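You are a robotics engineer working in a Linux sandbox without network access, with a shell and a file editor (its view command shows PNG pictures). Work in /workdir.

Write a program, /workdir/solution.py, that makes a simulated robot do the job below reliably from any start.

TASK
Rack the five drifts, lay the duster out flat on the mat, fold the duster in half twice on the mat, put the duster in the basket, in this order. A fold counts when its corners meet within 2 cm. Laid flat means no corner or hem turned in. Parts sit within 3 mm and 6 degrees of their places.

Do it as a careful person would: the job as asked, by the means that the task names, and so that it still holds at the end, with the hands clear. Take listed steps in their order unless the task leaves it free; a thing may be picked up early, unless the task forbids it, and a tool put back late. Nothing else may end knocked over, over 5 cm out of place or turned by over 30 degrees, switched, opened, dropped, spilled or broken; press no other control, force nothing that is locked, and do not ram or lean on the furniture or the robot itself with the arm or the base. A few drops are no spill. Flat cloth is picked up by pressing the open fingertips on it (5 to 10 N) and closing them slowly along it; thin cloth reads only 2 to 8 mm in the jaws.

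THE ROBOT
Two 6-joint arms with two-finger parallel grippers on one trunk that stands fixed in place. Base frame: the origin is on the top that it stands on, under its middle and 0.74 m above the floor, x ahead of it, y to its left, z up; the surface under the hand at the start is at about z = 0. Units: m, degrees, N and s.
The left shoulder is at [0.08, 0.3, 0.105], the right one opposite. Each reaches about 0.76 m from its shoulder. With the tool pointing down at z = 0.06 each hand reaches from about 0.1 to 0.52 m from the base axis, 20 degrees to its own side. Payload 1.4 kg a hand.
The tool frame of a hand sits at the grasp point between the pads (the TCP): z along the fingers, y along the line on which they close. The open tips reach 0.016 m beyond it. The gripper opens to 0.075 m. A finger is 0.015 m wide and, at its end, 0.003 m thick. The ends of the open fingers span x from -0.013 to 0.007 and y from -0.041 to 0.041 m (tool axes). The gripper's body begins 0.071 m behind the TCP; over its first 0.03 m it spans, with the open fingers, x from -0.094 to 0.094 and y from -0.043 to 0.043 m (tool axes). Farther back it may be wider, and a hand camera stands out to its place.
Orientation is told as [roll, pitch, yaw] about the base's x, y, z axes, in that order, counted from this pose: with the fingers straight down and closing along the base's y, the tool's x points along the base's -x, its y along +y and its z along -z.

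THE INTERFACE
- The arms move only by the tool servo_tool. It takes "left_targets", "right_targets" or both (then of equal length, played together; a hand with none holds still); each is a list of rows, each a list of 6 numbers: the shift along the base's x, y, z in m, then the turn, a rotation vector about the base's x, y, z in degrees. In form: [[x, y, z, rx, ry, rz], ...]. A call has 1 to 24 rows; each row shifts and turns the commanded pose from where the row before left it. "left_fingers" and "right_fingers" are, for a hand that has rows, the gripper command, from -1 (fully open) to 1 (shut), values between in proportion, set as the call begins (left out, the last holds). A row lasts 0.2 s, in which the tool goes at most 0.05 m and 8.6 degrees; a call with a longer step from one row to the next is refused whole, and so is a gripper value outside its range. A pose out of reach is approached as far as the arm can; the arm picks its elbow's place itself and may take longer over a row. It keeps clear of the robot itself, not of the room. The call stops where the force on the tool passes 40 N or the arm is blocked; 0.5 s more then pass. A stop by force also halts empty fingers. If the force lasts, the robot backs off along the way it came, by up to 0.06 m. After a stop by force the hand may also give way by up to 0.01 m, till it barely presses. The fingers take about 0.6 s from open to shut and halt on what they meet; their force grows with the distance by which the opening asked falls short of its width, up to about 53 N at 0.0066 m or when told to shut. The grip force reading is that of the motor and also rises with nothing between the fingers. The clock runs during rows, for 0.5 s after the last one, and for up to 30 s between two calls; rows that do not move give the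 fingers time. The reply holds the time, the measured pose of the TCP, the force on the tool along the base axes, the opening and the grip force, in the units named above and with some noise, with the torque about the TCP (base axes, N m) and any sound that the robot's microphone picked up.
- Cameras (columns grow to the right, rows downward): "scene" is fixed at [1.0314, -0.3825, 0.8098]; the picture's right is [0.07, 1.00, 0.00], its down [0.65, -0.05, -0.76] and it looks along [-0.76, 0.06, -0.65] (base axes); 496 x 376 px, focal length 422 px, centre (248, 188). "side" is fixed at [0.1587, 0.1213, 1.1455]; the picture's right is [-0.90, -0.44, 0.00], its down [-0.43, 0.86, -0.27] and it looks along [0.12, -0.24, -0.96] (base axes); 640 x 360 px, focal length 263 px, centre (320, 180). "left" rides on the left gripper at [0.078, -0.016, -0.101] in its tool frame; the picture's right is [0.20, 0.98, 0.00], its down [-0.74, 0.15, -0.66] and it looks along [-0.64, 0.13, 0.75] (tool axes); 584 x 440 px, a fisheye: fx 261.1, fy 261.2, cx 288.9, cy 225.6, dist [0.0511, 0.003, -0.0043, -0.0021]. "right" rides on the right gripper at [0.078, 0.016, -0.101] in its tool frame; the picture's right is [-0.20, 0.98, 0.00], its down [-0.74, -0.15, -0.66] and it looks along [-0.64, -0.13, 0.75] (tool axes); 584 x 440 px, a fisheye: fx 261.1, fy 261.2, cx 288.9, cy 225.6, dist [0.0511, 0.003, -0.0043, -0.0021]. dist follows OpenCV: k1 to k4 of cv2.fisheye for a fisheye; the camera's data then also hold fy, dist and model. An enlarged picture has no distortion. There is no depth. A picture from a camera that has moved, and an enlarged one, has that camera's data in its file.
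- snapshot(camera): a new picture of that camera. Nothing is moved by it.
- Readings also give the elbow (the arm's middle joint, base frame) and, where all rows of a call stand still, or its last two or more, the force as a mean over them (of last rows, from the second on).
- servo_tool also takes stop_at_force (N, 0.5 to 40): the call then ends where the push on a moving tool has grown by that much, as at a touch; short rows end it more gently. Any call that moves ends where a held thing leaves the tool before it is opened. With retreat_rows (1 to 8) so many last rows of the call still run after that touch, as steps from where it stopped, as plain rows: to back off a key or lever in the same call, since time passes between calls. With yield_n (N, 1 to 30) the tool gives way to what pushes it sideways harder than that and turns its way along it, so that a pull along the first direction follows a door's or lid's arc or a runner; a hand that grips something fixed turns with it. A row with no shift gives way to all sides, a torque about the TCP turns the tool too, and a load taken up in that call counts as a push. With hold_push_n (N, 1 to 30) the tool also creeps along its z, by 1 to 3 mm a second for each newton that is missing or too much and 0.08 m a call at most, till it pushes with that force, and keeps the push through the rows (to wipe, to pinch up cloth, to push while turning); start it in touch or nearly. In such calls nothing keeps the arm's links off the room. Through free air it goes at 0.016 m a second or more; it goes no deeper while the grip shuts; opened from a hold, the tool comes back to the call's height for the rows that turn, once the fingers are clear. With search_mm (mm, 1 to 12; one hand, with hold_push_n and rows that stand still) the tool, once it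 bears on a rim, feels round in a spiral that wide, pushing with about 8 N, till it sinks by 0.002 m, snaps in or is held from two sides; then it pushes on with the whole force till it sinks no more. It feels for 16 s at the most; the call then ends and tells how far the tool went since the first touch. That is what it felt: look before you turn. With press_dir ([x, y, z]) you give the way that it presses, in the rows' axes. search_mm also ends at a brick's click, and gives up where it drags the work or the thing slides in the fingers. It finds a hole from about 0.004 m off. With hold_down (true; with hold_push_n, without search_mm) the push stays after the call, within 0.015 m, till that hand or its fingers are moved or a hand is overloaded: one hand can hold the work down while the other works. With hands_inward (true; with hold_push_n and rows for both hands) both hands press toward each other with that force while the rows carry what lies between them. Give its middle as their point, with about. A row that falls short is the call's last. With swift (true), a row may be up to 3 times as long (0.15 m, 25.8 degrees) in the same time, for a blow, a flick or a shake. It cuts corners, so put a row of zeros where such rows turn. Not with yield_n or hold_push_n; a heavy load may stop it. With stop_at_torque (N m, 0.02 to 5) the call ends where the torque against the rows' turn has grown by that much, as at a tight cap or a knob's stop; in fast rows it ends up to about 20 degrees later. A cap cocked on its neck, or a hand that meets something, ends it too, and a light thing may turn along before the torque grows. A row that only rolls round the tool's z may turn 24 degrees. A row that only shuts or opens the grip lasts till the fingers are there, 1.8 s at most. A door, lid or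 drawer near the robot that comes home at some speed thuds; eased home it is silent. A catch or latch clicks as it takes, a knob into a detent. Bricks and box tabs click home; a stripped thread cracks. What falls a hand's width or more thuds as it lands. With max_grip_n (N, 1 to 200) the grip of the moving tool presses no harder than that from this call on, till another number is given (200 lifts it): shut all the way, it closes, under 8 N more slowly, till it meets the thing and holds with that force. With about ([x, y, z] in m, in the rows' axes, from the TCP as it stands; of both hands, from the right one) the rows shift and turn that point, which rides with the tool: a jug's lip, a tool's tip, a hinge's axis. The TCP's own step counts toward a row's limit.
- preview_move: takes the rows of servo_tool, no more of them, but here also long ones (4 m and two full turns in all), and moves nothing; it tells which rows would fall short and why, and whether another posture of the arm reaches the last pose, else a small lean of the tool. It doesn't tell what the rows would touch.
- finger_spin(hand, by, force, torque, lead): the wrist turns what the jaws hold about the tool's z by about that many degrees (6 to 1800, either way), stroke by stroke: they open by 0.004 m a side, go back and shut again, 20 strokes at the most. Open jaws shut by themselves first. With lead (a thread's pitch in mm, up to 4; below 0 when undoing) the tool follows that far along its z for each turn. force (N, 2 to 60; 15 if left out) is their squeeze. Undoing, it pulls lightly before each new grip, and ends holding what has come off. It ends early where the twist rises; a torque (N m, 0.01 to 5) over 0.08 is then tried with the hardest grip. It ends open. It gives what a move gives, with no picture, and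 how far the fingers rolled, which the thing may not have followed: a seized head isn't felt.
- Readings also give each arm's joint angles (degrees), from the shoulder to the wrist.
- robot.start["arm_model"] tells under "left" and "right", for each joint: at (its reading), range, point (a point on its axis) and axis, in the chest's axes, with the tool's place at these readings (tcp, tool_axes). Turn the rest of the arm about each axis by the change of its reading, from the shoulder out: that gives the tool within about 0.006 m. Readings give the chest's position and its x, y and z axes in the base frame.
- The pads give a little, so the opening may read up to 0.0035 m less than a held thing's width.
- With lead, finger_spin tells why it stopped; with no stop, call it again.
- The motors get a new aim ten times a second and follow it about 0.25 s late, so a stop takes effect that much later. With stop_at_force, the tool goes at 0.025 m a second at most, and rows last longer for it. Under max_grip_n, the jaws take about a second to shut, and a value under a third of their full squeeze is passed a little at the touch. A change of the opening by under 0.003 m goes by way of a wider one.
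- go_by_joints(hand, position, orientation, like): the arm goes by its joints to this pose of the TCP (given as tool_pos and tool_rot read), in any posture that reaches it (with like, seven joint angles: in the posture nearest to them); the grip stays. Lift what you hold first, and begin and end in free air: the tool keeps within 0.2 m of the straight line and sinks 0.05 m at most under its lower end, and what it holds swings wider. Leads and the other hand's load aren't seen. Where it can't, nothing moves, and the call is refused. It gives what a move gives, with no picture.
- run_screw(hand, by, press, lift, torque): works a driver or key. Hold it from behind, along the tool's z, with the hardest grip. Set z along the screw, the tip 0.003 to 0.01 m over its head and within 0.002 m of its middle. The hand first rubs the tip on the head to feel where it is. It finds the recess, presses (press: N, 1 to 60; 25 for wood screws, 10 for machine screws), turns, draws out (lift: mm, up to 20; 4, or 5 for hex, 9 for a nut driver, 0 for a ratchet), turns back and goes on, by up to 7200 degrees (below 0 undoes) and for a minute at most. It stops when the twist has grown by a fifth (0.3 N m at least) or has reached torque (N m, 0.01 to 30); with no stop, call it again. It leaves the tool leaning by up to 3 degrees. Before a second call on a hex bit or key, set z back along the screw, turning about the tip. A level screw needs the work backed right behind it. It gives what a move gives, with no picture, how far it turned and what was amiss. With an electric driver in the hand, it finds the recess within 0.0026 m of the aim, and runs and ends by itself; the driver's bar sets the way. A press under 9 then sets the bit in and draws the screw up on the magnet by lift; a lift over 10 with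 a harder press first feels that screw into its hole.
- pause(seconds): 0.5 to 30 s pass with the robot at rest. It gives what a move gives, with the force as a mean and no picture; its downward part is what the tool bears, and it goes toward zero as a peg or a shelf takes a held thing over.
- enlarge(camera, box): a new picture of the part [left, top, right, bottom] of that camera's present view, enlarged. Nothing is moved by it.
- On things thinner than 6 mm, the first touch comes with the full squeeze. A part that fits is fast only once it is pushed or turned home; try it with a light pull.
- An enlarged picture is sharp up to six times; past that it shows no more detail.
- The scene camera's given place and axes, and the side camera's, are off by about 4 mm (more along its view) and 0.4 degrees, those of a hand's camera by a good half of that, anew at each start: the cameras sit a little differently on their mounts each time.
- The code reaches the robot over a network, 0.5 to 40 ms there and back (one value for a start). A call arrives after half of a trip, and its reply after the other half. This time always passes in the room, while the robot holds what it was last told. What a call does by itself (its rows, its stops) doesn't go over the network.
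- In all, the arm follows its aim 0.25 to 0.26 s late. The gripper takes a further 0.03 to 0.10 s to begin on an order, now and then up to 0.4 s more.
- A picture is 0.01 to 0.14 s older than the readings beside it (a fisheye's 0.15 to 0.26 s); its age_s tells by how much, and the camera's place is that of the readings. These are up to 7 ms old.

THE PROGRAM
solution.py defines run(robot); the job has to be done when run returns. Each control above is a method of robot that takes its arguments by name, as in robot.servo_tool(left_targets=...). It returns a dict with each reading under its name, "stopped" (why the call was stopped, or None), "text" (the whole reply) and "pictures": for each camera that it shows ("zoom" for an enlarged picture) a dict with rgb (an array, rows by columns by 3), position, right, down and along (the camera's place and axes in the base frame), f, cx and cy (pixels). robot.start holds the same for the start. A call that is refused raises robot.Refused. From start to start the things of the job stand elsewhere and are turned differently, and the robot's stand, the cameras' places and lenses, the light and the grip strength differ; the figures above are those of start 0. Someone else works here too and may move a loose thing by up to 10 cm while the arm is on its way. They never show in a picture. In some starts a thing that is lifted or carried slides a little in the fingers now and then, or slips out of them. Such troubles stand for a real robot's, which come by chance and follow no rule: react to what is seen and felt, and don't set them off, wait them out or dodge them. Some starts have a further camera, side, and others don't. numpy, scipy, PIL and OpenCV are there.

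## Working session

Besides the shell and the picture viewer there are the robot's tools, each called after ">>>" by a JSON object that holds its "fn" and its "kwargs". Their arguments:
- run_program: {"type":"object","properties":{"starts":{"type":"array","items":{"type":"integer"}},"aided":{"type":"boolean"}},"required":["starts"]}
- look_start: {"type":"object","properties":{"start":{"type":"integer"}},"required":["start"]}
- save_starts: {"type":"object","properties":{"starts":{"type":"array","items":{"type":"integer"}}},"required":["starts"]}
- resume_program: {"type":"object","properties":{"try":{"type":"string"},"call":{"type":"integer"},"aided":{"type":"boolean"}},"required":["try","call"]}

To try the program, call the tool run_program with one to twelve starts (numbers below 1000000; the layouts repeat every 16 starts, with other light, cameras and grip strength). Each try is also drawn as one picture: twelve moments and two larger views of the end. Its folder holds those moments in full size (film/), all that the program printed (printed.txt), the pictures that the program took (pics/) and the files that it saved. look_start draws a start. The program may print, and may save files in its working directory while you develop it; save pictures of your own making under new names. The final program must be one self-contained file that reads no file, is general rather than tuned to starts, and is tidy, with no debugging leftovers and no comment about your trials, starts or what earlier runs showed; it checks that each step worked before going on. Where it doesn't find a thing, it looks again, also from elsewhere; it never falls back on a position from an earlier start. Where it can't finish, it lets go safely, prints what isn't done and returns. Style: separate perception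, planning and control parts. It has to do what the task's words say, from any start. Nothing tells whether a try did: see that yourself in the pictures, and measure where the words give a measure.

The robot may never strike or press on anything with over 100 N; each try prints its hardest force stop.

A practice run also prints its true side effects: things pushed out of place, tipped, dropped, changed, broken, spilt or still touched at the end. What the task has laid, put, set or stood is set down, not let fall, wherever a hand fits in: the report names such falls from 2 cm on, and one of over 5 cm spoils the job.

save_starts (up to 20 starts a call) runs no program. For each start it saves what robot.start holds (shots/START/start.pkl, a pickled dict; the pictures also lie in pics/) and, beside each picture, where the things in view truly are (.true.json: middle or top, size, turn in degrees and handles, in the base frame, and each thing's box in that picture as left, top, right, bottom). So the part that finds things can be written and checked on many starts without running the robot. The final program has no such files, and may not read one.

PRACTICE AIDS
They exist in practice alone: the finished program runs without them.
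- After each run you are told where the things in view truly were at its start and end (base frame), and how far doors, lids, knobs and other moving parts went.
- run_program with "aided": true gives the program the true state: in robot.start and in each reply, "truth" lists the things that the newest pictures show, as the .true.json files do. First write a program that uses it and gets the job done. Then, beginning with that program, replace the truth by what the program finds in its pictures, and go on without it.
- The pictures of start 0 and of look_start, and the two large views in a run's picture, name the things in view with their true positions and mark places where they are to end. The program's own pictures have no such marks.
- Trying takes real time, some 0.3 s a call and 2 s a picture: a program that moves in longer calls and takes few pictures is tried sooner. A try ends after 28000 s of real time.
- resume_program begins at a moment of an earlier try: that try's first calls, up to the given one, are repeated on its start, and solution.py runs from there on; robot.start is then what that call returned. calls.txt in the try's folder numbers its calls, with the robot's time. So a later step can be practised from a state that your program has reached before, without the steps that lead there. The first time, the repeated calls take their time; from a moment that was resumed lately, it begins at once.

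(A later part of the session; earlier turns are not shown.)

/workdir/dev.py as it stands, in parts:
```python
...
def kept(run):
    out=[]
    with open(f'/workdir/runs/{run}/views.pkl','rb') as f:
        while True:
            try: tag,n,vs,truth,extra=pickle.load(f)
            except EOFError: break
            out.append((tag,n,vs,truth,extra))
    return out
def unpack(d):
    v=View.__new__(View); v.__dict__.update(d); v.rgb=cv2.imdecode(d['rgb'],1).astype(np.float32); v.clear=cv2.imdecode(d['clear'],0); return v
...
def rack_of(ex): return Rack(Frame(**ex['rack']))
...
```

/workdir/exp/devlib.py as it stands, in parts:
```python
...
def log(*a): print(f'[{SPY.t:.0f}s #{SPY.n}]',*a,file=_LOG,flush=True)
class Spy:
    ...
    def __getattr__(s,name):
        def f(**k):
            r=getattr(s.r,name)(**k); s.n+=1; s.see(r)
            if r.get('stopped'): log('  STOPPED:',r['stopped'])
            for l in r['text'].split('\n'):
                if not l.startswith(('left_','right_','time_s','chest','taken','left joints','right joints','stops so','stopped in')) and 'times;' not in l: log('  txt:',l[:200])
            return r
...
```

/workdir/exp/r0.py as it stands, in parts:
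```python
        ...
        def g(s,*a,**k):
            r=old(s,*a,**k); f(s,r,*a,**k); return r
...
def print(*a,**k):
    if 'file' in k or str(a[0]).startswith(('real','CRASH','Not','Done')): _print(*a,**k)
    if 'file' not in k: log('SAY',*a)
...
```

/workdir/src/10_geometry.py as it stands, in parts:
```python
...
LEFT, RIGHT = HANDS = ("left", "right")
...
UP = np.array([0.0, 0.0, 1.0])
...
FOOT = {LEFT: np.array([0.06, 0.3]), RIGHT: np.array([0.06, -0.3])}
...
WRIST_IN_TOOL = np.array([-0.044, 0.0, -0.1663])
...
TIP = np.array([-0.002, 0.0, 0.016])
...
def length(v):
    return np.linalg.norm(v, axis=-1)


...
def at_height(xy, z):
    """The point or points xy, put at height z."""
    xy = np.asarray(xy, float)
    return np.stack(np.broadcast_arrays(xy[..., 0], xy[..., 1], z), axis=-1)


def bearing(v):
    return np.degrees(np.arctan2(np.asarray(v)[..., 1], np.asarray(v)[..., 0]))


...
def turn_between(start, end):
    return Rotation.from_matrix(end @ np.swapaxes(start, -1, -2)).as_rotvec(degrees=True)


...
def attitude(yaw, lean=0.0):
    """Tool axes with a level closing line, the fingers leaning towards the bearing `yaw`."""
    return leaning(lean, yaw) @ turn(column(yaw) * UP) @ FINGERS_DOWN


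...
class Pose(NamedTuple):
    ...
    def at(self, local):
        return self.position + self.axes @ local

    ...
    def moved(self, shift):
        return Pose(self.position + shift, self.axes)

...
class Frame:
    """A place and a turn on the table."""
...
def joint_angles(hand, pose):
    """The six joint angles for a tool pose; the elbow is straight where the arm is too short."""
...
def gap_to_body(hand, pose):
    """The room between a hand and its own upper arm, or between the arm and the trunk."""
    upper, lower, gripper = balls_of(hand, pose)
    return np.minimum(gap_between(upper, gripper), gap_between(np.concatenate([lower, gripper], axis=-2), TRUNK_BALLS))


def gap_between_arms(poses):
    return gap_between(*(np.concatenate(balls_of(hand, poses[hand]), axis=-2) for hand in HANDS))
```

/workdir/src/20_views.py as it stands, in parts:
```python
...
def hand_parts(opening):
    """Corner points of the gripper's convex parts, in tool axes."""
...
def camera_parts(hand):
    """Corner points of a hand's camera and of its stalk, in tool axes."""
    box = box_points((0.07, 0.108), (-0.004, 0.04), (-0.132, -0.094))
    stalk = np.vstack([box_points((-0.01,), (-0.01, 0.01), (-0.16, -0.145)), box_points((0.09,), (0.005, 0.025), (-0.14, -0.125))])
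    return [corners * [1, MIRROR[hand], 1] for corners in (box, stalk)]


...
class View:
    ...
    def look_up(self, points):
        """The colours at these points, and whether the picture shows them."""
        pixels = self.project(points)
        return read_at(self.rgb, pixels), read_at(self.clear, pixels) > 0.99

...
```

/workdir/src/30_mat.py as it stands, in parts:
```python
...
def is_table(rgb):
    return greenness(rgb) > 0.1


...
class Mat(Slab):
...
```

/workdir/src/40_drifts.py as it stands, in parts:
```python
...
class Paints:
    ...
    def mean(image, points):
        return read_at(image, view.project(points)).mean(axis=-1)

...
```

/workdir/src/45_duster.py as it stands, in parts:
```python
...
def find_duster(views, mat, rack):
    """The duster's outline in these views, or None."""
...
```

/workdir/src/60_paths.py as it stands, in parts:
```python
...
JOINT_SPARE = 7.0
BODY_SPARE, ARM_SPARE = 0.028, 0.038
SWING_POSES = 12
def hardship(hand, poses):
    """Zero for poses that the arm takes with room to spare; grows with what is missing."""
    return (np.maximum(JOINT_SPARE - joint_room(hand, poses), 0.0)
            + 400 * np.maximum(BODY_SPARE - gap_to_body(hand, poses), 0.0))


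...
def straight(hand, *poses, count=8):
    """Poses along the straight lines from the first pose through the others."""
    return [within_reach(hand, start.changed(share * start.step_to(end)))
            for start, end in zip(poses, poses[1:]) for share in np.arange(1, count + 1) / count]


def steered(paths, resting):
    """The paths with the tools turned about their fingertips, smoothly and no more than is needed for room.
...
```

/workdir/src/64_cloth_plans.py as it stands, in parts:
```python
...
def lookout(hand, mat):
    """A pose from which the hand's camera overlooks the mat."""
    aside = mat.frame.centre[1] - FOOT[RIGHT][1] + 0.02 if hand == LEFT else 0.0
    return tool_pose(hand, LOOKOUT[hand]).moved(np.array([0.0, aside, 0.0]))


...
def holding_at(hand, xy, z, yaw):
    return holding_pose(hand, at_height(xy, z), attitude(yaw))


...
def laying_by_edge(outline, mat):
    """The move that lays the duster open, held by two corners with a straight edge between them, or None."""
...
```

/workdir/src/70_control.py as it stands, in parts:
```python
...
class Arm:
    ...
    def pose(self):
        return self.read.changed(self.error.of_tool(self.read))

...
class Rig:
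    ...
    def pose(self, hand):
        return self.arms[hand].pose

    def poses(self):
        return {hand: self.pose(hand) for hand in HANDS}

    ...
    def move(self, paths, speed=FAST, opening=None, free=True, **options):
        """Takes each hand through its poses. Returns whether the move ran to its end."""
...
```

View /workdir/my/m.png

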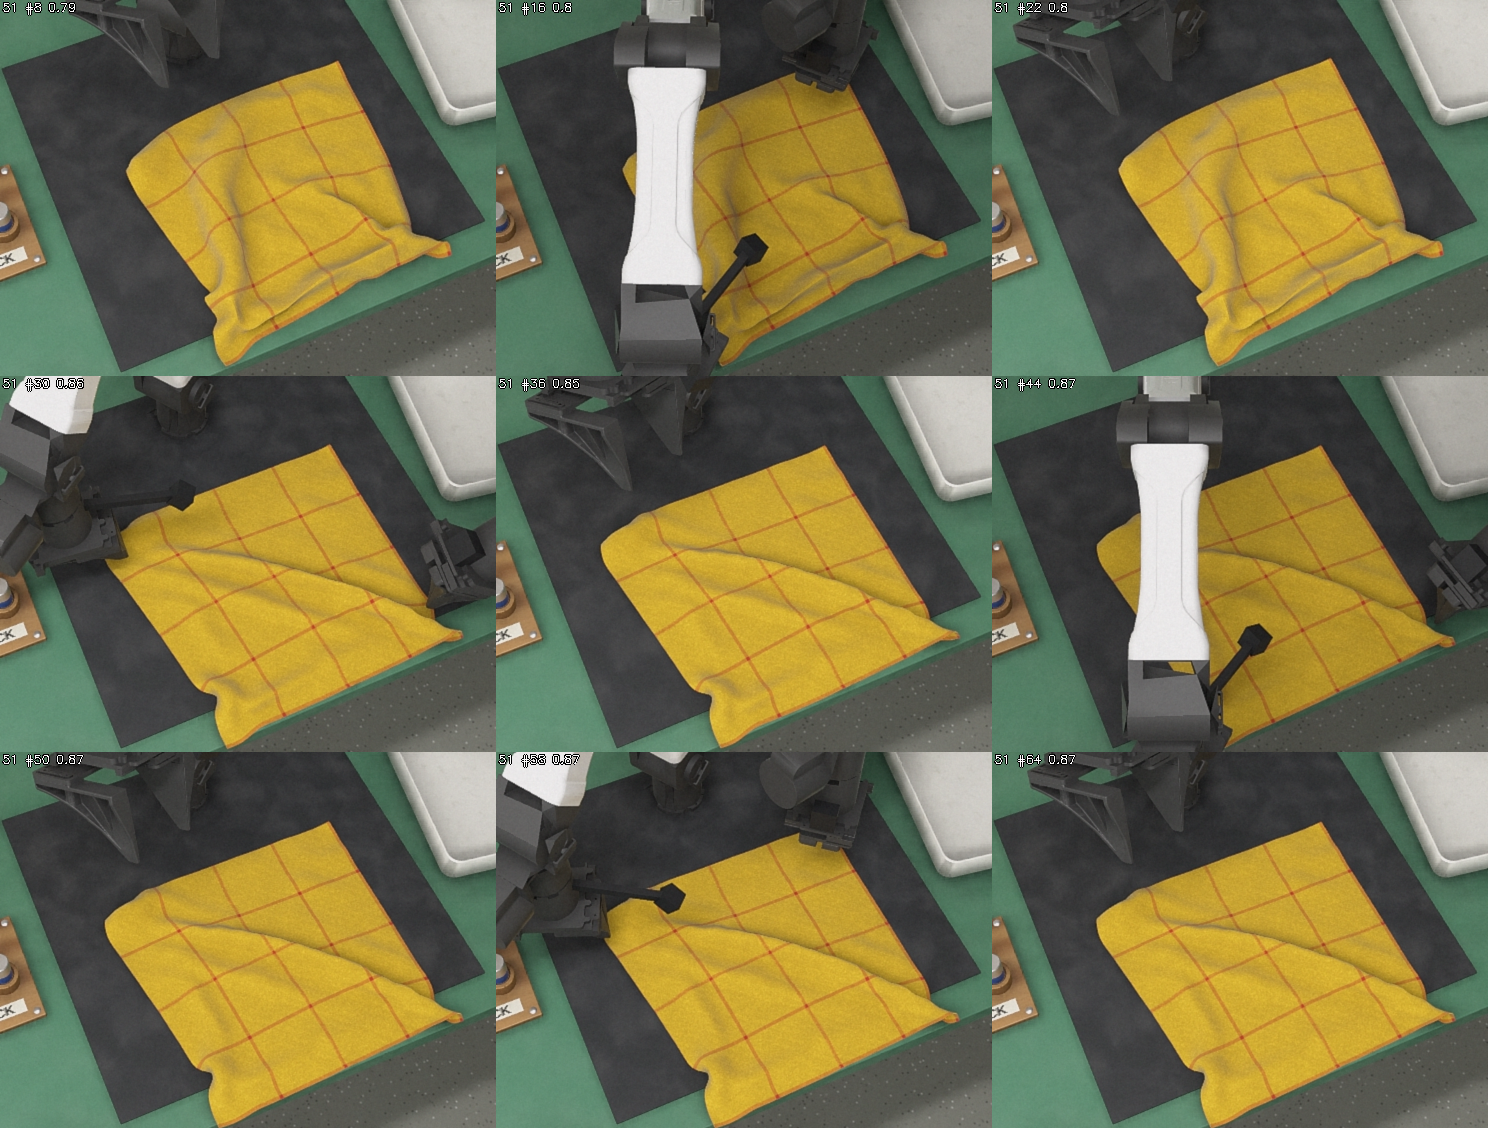

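```bash
cd /workdir
cat >> dev.py <<'E'
def state(run,n0):
    for tag,n,vs,tr,ex in kept(run):
        if n==n0 and tag=='state':
            mat=Mat(Frame(**ex['mat'])); views=[unpack(v) for v in vs]
            return find_duster(views,mat,rack_of(ex)),mat,views,tr
def replay(move,mat,verbose=True):
    now={h:lookout(h,mat) for h in HANDS}; now.update({h:g.pose.moved(0.03*UP) for h,g in move.grips.items()})
    for stations in move.stretches:
        paths={h:straight(h,now[h],*(s[h] for s in stations),count=2+6//len(stations)) for h in stations[0]}
        paths=steered(paths,now)
        for i in range(len(paths[RIGHT])):
            now={**now,**{h:p[i] for h,p in paths.items()}}
            if verbose: print(' '.join(f'{h[0]} {now[h].at(TIP).round(2)} {joint_angles(h,now[h]).round().astype(int)} b{gap_to_body(h,now[h]):.3f}' for h in paths),f'gap {gap_between_arms(now):.3f}')
        if verbose: print()
E
python3 - <<'E'
from dev import *
for r,n in (('018_start48',349),('018_start51',213)):
    o,mat,_,_=state(r,n); replay(laying_by_edge(o,mat),mat)
E
```

```text
l [ 0.17 -0.1   0.06] [74 38 64 73 90  2] b0.063 r [ 0.34 -0.27  0.06] [  6   9 105  64  90  -4] b0.066 gap 0.072
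l [ 0.17 -0.1   0.09] [75 33 66 72 90  1] b0.064 r [ 0.33 -0.28  0.09] [  4   5 103  69  90  -4] b0.059 gap 0.079
l [ 0.17 -0.1   0.12] [75 29 66 72 90 -1] b0.062 r [ 0.32 -0.29  0.12] [  3   1 101  73  90  -3] b0.053 gap 0.087
l [ 0.17 -0.1   0.14] [76 25 66 71 90 -3] b0.061 r [ 0.31 -0.3   0.14] [ 1 -2 98 78 90 -3] b0.048 gap 0.095
l [ 0.16 -0.11  0.18] [77 23 62 72 91 -6] b0.057 r [ 0.29 -0.31  0.18] [ -2 -13 100  78  92  -1] b0.044 gap 0.096
l [ 0.16 -0.11  0.21] [ 78  22  58  74  91 -10] b0.052 r [ 0.27 -0.33  0.21] [ -5 -23 101  78  93   0] b0.042 gap 0.103
l [ 0.16 -0.12  0.24] [ 79  21  52  75  91 -13] b0.049 r [ 0.25 -0.34  0.24] [ -9 -31 100  78  93   0] b0.043 gap 0.115
l [ 0.16 -0.13  0.27] [ 79  21  45  77  91 -17] b0.043 r [ 0.23 -0.36  0.27] [-17 -38  97  78  91  -2] b0.048 gap 0.116
l [ 0.15 -0.13  0.28] [ 77  20  46  74  84 -21] b0.054 r [ 0.21 -0.37  0.28] [-19 -41  96  80  95   2] b0.047 gap 0.122
l [ 0.15 -0.14  0.3 ] [ 75  20  46  72  76 -25] b0.066 r [ 0.19 -0.38  0.3 ] [-22 -44  95  81  99   5] b0.048 gap 0.124
l [ 0.15 -0.15  0.31] [ 72  20  45  70  68 -28] b0.077 r [ 0.17 -0.39  0.31] [-26 -48  94  80 102   7] b0.050 gap 0.122
l [ 0.15 -0.16  0.32] [ 70  21  43  69  59 -31] b0.089 r [ 0.15 -0.4   0.32] [-51 -48  92  81  87  -2] b0.051 gap 0.106

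l [ 0.15 -0.16  0.3 ] [ 72  22  43  71  68 -33] b0.076 r [ 0.16 -0.4   0.3 ] [-43 -48  95  81  93   0] b0.047 gap 0.107
l [ 0.16 -0.16  0.28] [ 75  23  43  72  76 -34] b0.064 r [ 0.16 -0.4   0.28] [-39 -47  98  81  94  -1] b0.042 gap 0.098
l [ 0.16 -0.16  0.27] [ 78  25  44  72  84 -34] b0.053 r [ 0.17 -0.4   0.27] [-37 -47 101  80  95  -3] b0.037 gap 0.089
l [ 0.17 -0.16  0.25] [ 80  26  45  73  92 -35] b0.040 r [ 0.17 -0.4   0.25] [-35 -46 104  80  95  -5] b0.033 gap 0.083
l [ 0.22 -0.16  0.2 ] [ 74  27  55  65  91 -41] b0.071 r [ 0.23 -0.4   0.2 ] [-24 -33 110  73 100   6] b0.032 gap 0.095
l [ 0.28 -0.16  0.15] [ 68  33  57  60  90 -46] b0.098 r [ 0.28 -0.4   0.15] [-21 -16 110  67  98  10] b0.050 gap 0.090
l [ 0.33 -0.16  0.1 ] [ 63  41  54  58  91 -52] b0.120 r [ 0.34 -0.4   0.1 ] [-19   4 102  64  94  13] b0.078 gap 0.086
l [ 0.39 -0.16  0.05] [ 58  53  44  59  92 -56] b0.137 r [ 0.39 -0.4   0.05] [-19  26  86  68  90  14] b0.102 gap 0.086
l [ 0.4  -0.16  0.04] [ 57  53  47  55  92 -57] b0.141 r [ 0.4  -0.4   0.04] [-18  29  84  67  90  14] b0.108 gap 0.087
l [ 0.42 -0.16  0.03] [ 56  53  50  50  92 -58] b0.145 r [ 0.42 -0.4   0.03] [-18  32  81  67  90  15] b0.113 gap 0.088
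l [ 0.43 -0.16  0.02] [ 55  53  52  46  92 -59] b0.149 r [ 0.43 -0.4   0.02] [-17  35  78  67  90  15] b0.118 gap 0.090
l [ 0.44 -0.16  0.01] [ 55  54  54  42  92 -60] b0.153 r [ 0.44 -0.4   0.01] [-17  39  75  66  90  16] b0.123 gap 0.091

l [ 0.17 -0.08  0.06] [74 34 71 72 90  3] b0.061 r [ 0.33 -0.28  0.06] [  4   9 105  64  90   5] b0.066 gap 0.075
l [ 0.17 -0.08  0.09] [74 31 69 74 90  1] b0.062 r [ 0.33 -0.28  0.09] [  3   5 103  69  90   6] b0.060 gap 0.079
l [ 0.17 -0.08  0.12] [75 29 66 76 90 -1] b0.062 r [ 0.32 -0.29  0.12] [  1   1 101  73  90   6] b0.054 gap 0.083
l [ 0.16 -0.08  0.14] [75 27 62 79 90 -2] b0.063 r [ 0.31 -0.3   0.14] [-1 -2 98 78 90  6] b0.049 gap 0.088
l [ 0.16 -0.09  0.18] [76 24 60 78 91 -5] b0.059 r [ 0.29 -0.32  0.18] [ -4 -13 100  78  92   7] b0.045 gap 0.089
l [ 0.16 -0.1   0.21] [77 21 57 77 91 -9] b0.054 r [ 0.27 -0.33  0.21] [ -7 -23 101  78  93   7] b0.044 gap 0.099
l [ 0.16 -0.1   0.24] [ 78  19  54  77  91 -12] b0.050 r [ 0.25 -0.35  0.24] [-13 -31  99  79  92   6] b0.045 gap 0.114
l [ 0.16 -0.11  0.27] [ 79  17  51  76  91 -16] b0.046 r [ 0.23 -0.36  0.27] [-21 -37  97  78  89   3] b0.049 gap 0.125
l [ 0.15 -0.12  0.28] [ 80  17  50  74  92 -19] b0.042 r [ 0.21 -0.37  0.28] [-24 -42  97  79  93   6] b0.049 gap 0.117
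l [ 0.15 -0.13  0.3 ] [ 81  17  49  72  92 -23] b0.037 r [ 0.19 -0.39  0.3 ] [-27 -46  97  78  97   9] b0.051 gap 0.110
l [ 0.15 -0.14  0.31] [ 82  17  48  70  93 -26] b0.032 r [ 0.17 -0.4   0.31] [-33 -49  96  78  99   9] b0.054 gap 0.098
l [ 0.15 -0.15  0.32] [ 82  17  47  68  93 -30] b0.028 r [ 0.15 -0.41  0.32] [-65 -51  96  77  78  -3] b0.055 gap 0.038

l [ 0.16 -0.15  0.3 ] [ 82  19  48  69  92 -30] b0.033 r [ 0.16 -0.41  0.3 ] [-51 -50  98  77  89   2] b0.050 gap 0.063
l [ 0.16 -0.15  0.28] [ 81  20  48  70  92 -31] b0.035 r [ 0.16 -0.41  0.28] [-47 -49 100  78  91   1] b0.044 gap 0.071
l [ 0.17 -0.15  0.27] [ 80  22  49  70  92 -31] b0.039 r [ 0.17 -0.41  0.27] [-44 -47 102  78  92  -1] b0.039 gap 0.075
l [ 0.17 -0.15  0.25] [ 80  24  49  71  92 -32] b0.043 r [ 0.17 -0.41  0.25] [-42 -45 104  78  92  -2] b0.034 gap 0.077
l [ 0.22 -0.15  0.2 ] [ 73  25  58  64  91 -38] b0.073 r [ 0.23 -0.41  0.2 ] [-28 -32 110  72  99  10] b0.037 gap 0.097
l [ 0.28 -0.15  0.15] [ 67  31  60  59  90 -44] b0.101 r [ 0.28 -0.41  0.15] [-24 -15 109  67  97  16] b0.057 gap 0.093
l [ 0.33 -0.15  0.1 ] [ 62  39  58  57  90 -49] b0.122 r [ 0.34 -0.41  0.1 ] [-22   4 101  64  94  18] b0.086 gap 0.091
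l [ 0.39 -0.15  0.05] [ 58  51  48  57  92 -54] b0.139 r [ 0.39 -0.41  0.05] [-21  26  85  68  90  20] b0.109 gap 0.092
l [ 0.4  -0.15  0.04] [ 57  51  51  53  92 -55] b0.143 r [ 0.4  -0.41  0.04] [-20  29  83  67  90  20] b0.115 gap 0.093
l [ 0.42 -0.15  0.03] [ 56  51  53  49  92 -56] b0.147 r [ 0.42 -0.41  0.03] [-20  32  81  67  90  21] b0.120 gap 0.095
l [ 0.43 -0.15  0.02] [ 55  51  55  45  92 -57] b0.151 r [ 0.43 -0.41  0.02] [-19  36  78  67  90  22] b0.125 gap 0.096
l [ 0.44 -0.15  0.01] [ 54  52  57  41  92 -58] b0.155 r [ 0.44 -0.41  0.01] [-18  39  75  67  90  22] b0.129 gap 0.097
```

View /workdir/runs/018_start62/film.png

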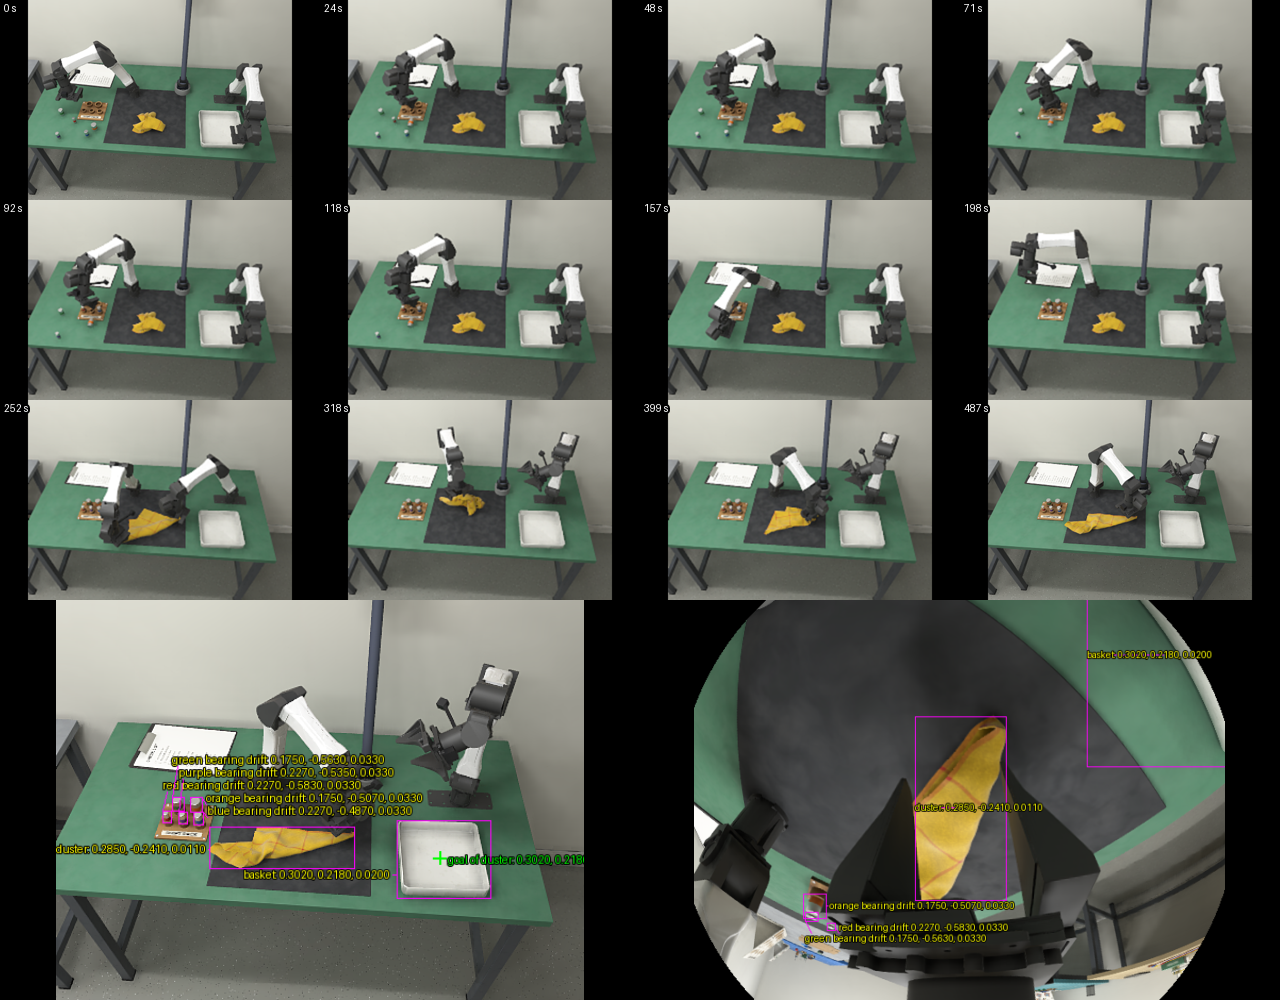

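```bash
cd /workdir; python3 - <<'E'
import re
def sub(f,a,b):
    s=open(f).read(); assert a in s,(f,a); open(f,'w').write(s.replace(a,b))
sub('src/60_paths.py','''            + 400 * np.maximum(BODY_SPARE - gap_to_body(hand, poses), 0.0))''','''            + 400 * np.maximum(BODY_SPARE - gap_to_body(hand, poses), 0.0)
            + 200 * np.maximum(AXIS_SPARE - length(poses.at(WRIST_IN_TOOL)[..., :2] - FOOT[hand]), 0.0))''')
sub('src/60_paths.py','BODY_SPARE, ARM_SPARE = 0.028, 0.038','BODY_SPARE, ARM_SPARE, AXIS_SPARE = 0.028, 0.038, 0.07')
sub('exp/devlib.py',"log('  txt:',l[:200])","log('  txt:',l[:200],*([r.get('left_joint angles'),r.get('right_joint angles')] if 'reach' in l else []))")
E
cat > sub.py <<'E'
def sub(f,a,b):
    s=open(f).read(); assert s.count(a)==1,(f,s.count(a),a); open(f,'w').write(s.replace(a,b))
def cut(f,a,b,new=''):
    """replace from marker a up to (not including) marker b; b=None -> end of file"""
    s=open(f).read(); i=s.index(a); j=len(s) if b is None else s.index(b,i); open(f,'w').write(s[:i]+new+s[j:])
E
python3 - <<'E'
from dev import *
print(length(lookout(RIGHT,Mat(Frame(np.array([.22,-.3]),0))).at(WRIST_IN_TOOL)[:2]-FOOT[RIGHT]))
for y in (-0.45,-0.41,-0.37,-0.33):
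  for x in (0.16,0.19,0.22,0.25):
    p=holding_at(RIGHT,[x,y],0.30,-45); print(x,y,round(float(hardship(RIGHT,p)),1),joint_angles(RIGHT,p).round(),'lean',np.degrees(np.arccos(-p.axes[2,2])).round(),'to',bearing(p.axes[:,2]).round(), 'turn',length(turn_between(attitude(-45),p.axes)).round())
for y in (-0.15,-0.1,-0.05):
  for x in (0.5,0.54,0.57):
    p=holding_at(LEFT,[x,y],0.03,-120); print('L',x,y,round(float(hardship(LEFT,p)),1),joint_angles(LEFT,p).round(),'lean',np.degrees(np.arccos(-p.axes[2,2])).round(), 'low',min((p.position+c@p.axes.T)[:,2].min() for c in hand_parts(0.04)+camera_parts(LEFT)).round(3))
# table edge
for s in (48,49,50,51,52,53,54,55,60,62):
    tag,n,vs,tr,ex=kept(f'018_start{s}')[0]; c=ex['mat']['centre']; out=[]
    for v in map(unpack,vs):
        xs=np.arange(0.215,0.33,0.001); pts=at_height(c+np.stack(np.meshgrid(xs,np.linspace(-.15,.15,7),indexing='ij'),-1),0.)
        rgb,sh=v.look_up(pts); g=is_table(rgb); out.append((round(float(np.median(g.sum(0)))+5),round(float(sh.mean()),1)))
    print(s,c.round(3),out)
E
```

```text
0.100677492938242
0.16 -0.45 0.0 [-50. -39.  93.  78.  95.  -7.] lean 48.0 to -56.0 turn 48.0
0.19 -0.45 0.0 [-47. -36.  93.  75.  91.  -3.] lean 48.0 to -49.0 turn 48.0
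0.22 -0.45 0.0 [-44. -27.  86.  79.  90.   1.] lean 42.0 to -43.0 turn 42.0
0.25 -0.45 0.0 [-40. -23.  84.  77.  89.   5.] lean 42.0 to -38.0 turn 42.0
0.16 -0.41 7.4 [-45. -43.  93.  83.  92.  -1.] lean 48.0 to -48.0 turn 48.0
0.19 -0.41 1.4 [-43. -40.  93.  79.  88.   3.] lean 48.0 to -40.0 turn 48.0
0.22 -0.41 0.0 [-40. -37.  93.  76.  86.   7.] lean 48.0 to -35.0 turn 48.0
0.25 -0.41 0.0 [-35. -27.  86.  79.  87.  11.] lean 42.0 to -30.0 turn 42.0
0.16 -0.37 17.8 [-21. -46.  91.  88. 100.   5.] lean 48.0 to -35.0 turn 50.0
0.19 -0.37 7.7 [-30. -43.  93.  83.  89.   1.] lean 48.0 to -28.0 turn 50.0
0.22 -0.37 0.6 [-37. -40.  94.  79.  80.  12.] lean 48.0 to -24.0 turn 48.0
0.25 -0.37 0.1 [-29. -30.  87.  81.  84.  18.] lean 42.0 to -20.0 turn 42.0
0.16 -0.33 26.3 [-11. -43.  86.  95.  93.   2.] lean 42.0 to -17.0 turn 51.0
0.19 -0.33 11.9 [-21. -51.  97.  80.  84.  -3.] lean 54.0 to -13.0 turn 61.0
0.22 -0.33 2.9 [-25. -41.  93.  81.  79.  10.] lean 48.0 to -11.0 turn 50.0
0.25 -0.33 0.0 [-26. -38.  95.  77.  77.  24.] lean 48.0 to -9.0 turn 48.0
L 0.5 -0.15 0.0 [ 50.  55.  51.  38.  93. -71.] lean 36.0 low 0.015
L 0.54 -0.15 0.0 [ 47.  58.  50.  30.  93. -74.] lean 42.0 low 0.013
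L 0.57 -0.15 0.0 [ 46.  59.  52.  21.  93. -76.] lean 48.0 low 0.012
L 0.5 -0.1 0.0 [ 47.  51.  57.  43.  92. -74.] lean 30.0 low 0.017
L 0.54 -0.1 0.0 [ 44.  53.  56.  35.  93. -77.] lean 36.0 low 0.015
L 0.57 -0.1 0.0 [ 42.  61.  40.  42.  93. -78.] lean 36.0 low 0.015
L 0.5 -0.05 0.0 [ 43.  56.  42.  64.  91. -77.] lean 18.0 low 0.022
L 0.54 -0.05 0.0 [ 41.  58.  41.  57.  92. -80.] lean 24.0 low 0.02
L 0.57 -0.05 0.0 [ 39.  58.  45.  48.  92. -82.] lean 30.0 low 0.017
48 [ 0.226 -0.3  ] [(49, 0.7), (40, 1.0), (37, 0.9), (39, 0.7)]
49 [ 0.213 -0.314] [(58, 0.7), (40, 1.0), (38, 0.8), (39, 0.7)]
50 [ 0.225 -0.313] [(63, 0.8), (40, 1.0), (38, 0.9), (39, 0.6)]
51 [ 0.224 -0.305] [(48, 0.7), (40, 0.9), (37, 0.9), (39, 0.7)]
52 [ 0.221 -0.295] [(43, 0.8), (40, 0.9), (36, 0.9), (40, 0.6)]
53 [ 0.219 -0.306] [(40, 0.6), (40, 0.9), (38, 0.9), (40, 0.6)]
54 [ 0.223 -0.19 ] [(49, 0.7), (40, 0.7), (40, 0.9), (33, 0.3)]
55 [ 0.234 -0.297] [(62, 0.8), (41, 0.8), (38, 0.9), (39, 0.5)]
60 [ 0.202 -0.193] [(66, 0.8), (40, 1.0), (38, 1.0), (39, 0.4)]
62 [ 0.232 -0.2  ] [(57, 0.7), (42, 0.8), (40, 0.9), (34, 0.3)]
```

```bash
cd /workdir; python3 - <<'E'
from dev import *
for y in (-0.42,-0.39,-0.36,-0.33):
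  for x in (0.135,0.15,0.17):
    r=[]
    for yaw in (-130,-90,-45,0,45,90):
        p=holding_at(RIGHT,[x,y],0.004,yaw); r.append(f'{float(hardship(RIGHT,p)):.0f}/{np.degrees(np.arccos(min(1,-p.axes[2,2]))):.0f}/{length(turn_between(attitude(yaw),p.axes)):.0f}')
    print(x,y,r)
E
```

```text
0.135 -0.42 ['0/0/0', '0/6/16', '0/0/45', '0/0/0', '0/6/6', '0/12/32']
0.15 -0.42 ['0/0/0', '0/0/15', '0/0/45', '0/0/0', '0/0/0', '0/6/31']
0.17 -0.42 ['0/0/0', '0/6/6', '0/0/45', '0/0/0', '0/0/0', '0/6/16']
0.135 -0.39 ['0/18/18', '0/12/19', '0/12/46', '0/12/12', '0/18/18', '0/30/33']
0.15 -0.39 ['0/12/12', '0/12/12', '0/12/46', '0/12/12', '0/12/12', '0/30/30']
0.17 -0.39 ['0/6/6', '0/6/6', '0/6/45', '0/0/15', '0/6/6', '0/12/19']
0.135 -0.36 ['0/30/30', '0/24/24', '0/30/42', '0/30/30', '0/30/30', '0/42/42']
0.15 -0.36 ['0/24/24', '0/12/12', '0/12/46', '0/18/23', '0/18/18', '0/24/28']
0.17 -0.36 ['0/18/18', '0/6/6', '0/12/32', '0/6/31', '0/12/12', '0/24/24']
0.135 -0.33 ['0/42/42', '0/30/30', '0/42/42', '0/42/42', '0/30/30', '0/42/42']
0.15 -0.33 ['0/36/36', '0/24/24', '0/36/36', '0/24/38', '0/24/24', '0/36/36']
0.17 -0.33 ['0/24/24', '0/18/18', '0/18/23', '0/18/35', '0/12/12', '0/24/24']
```

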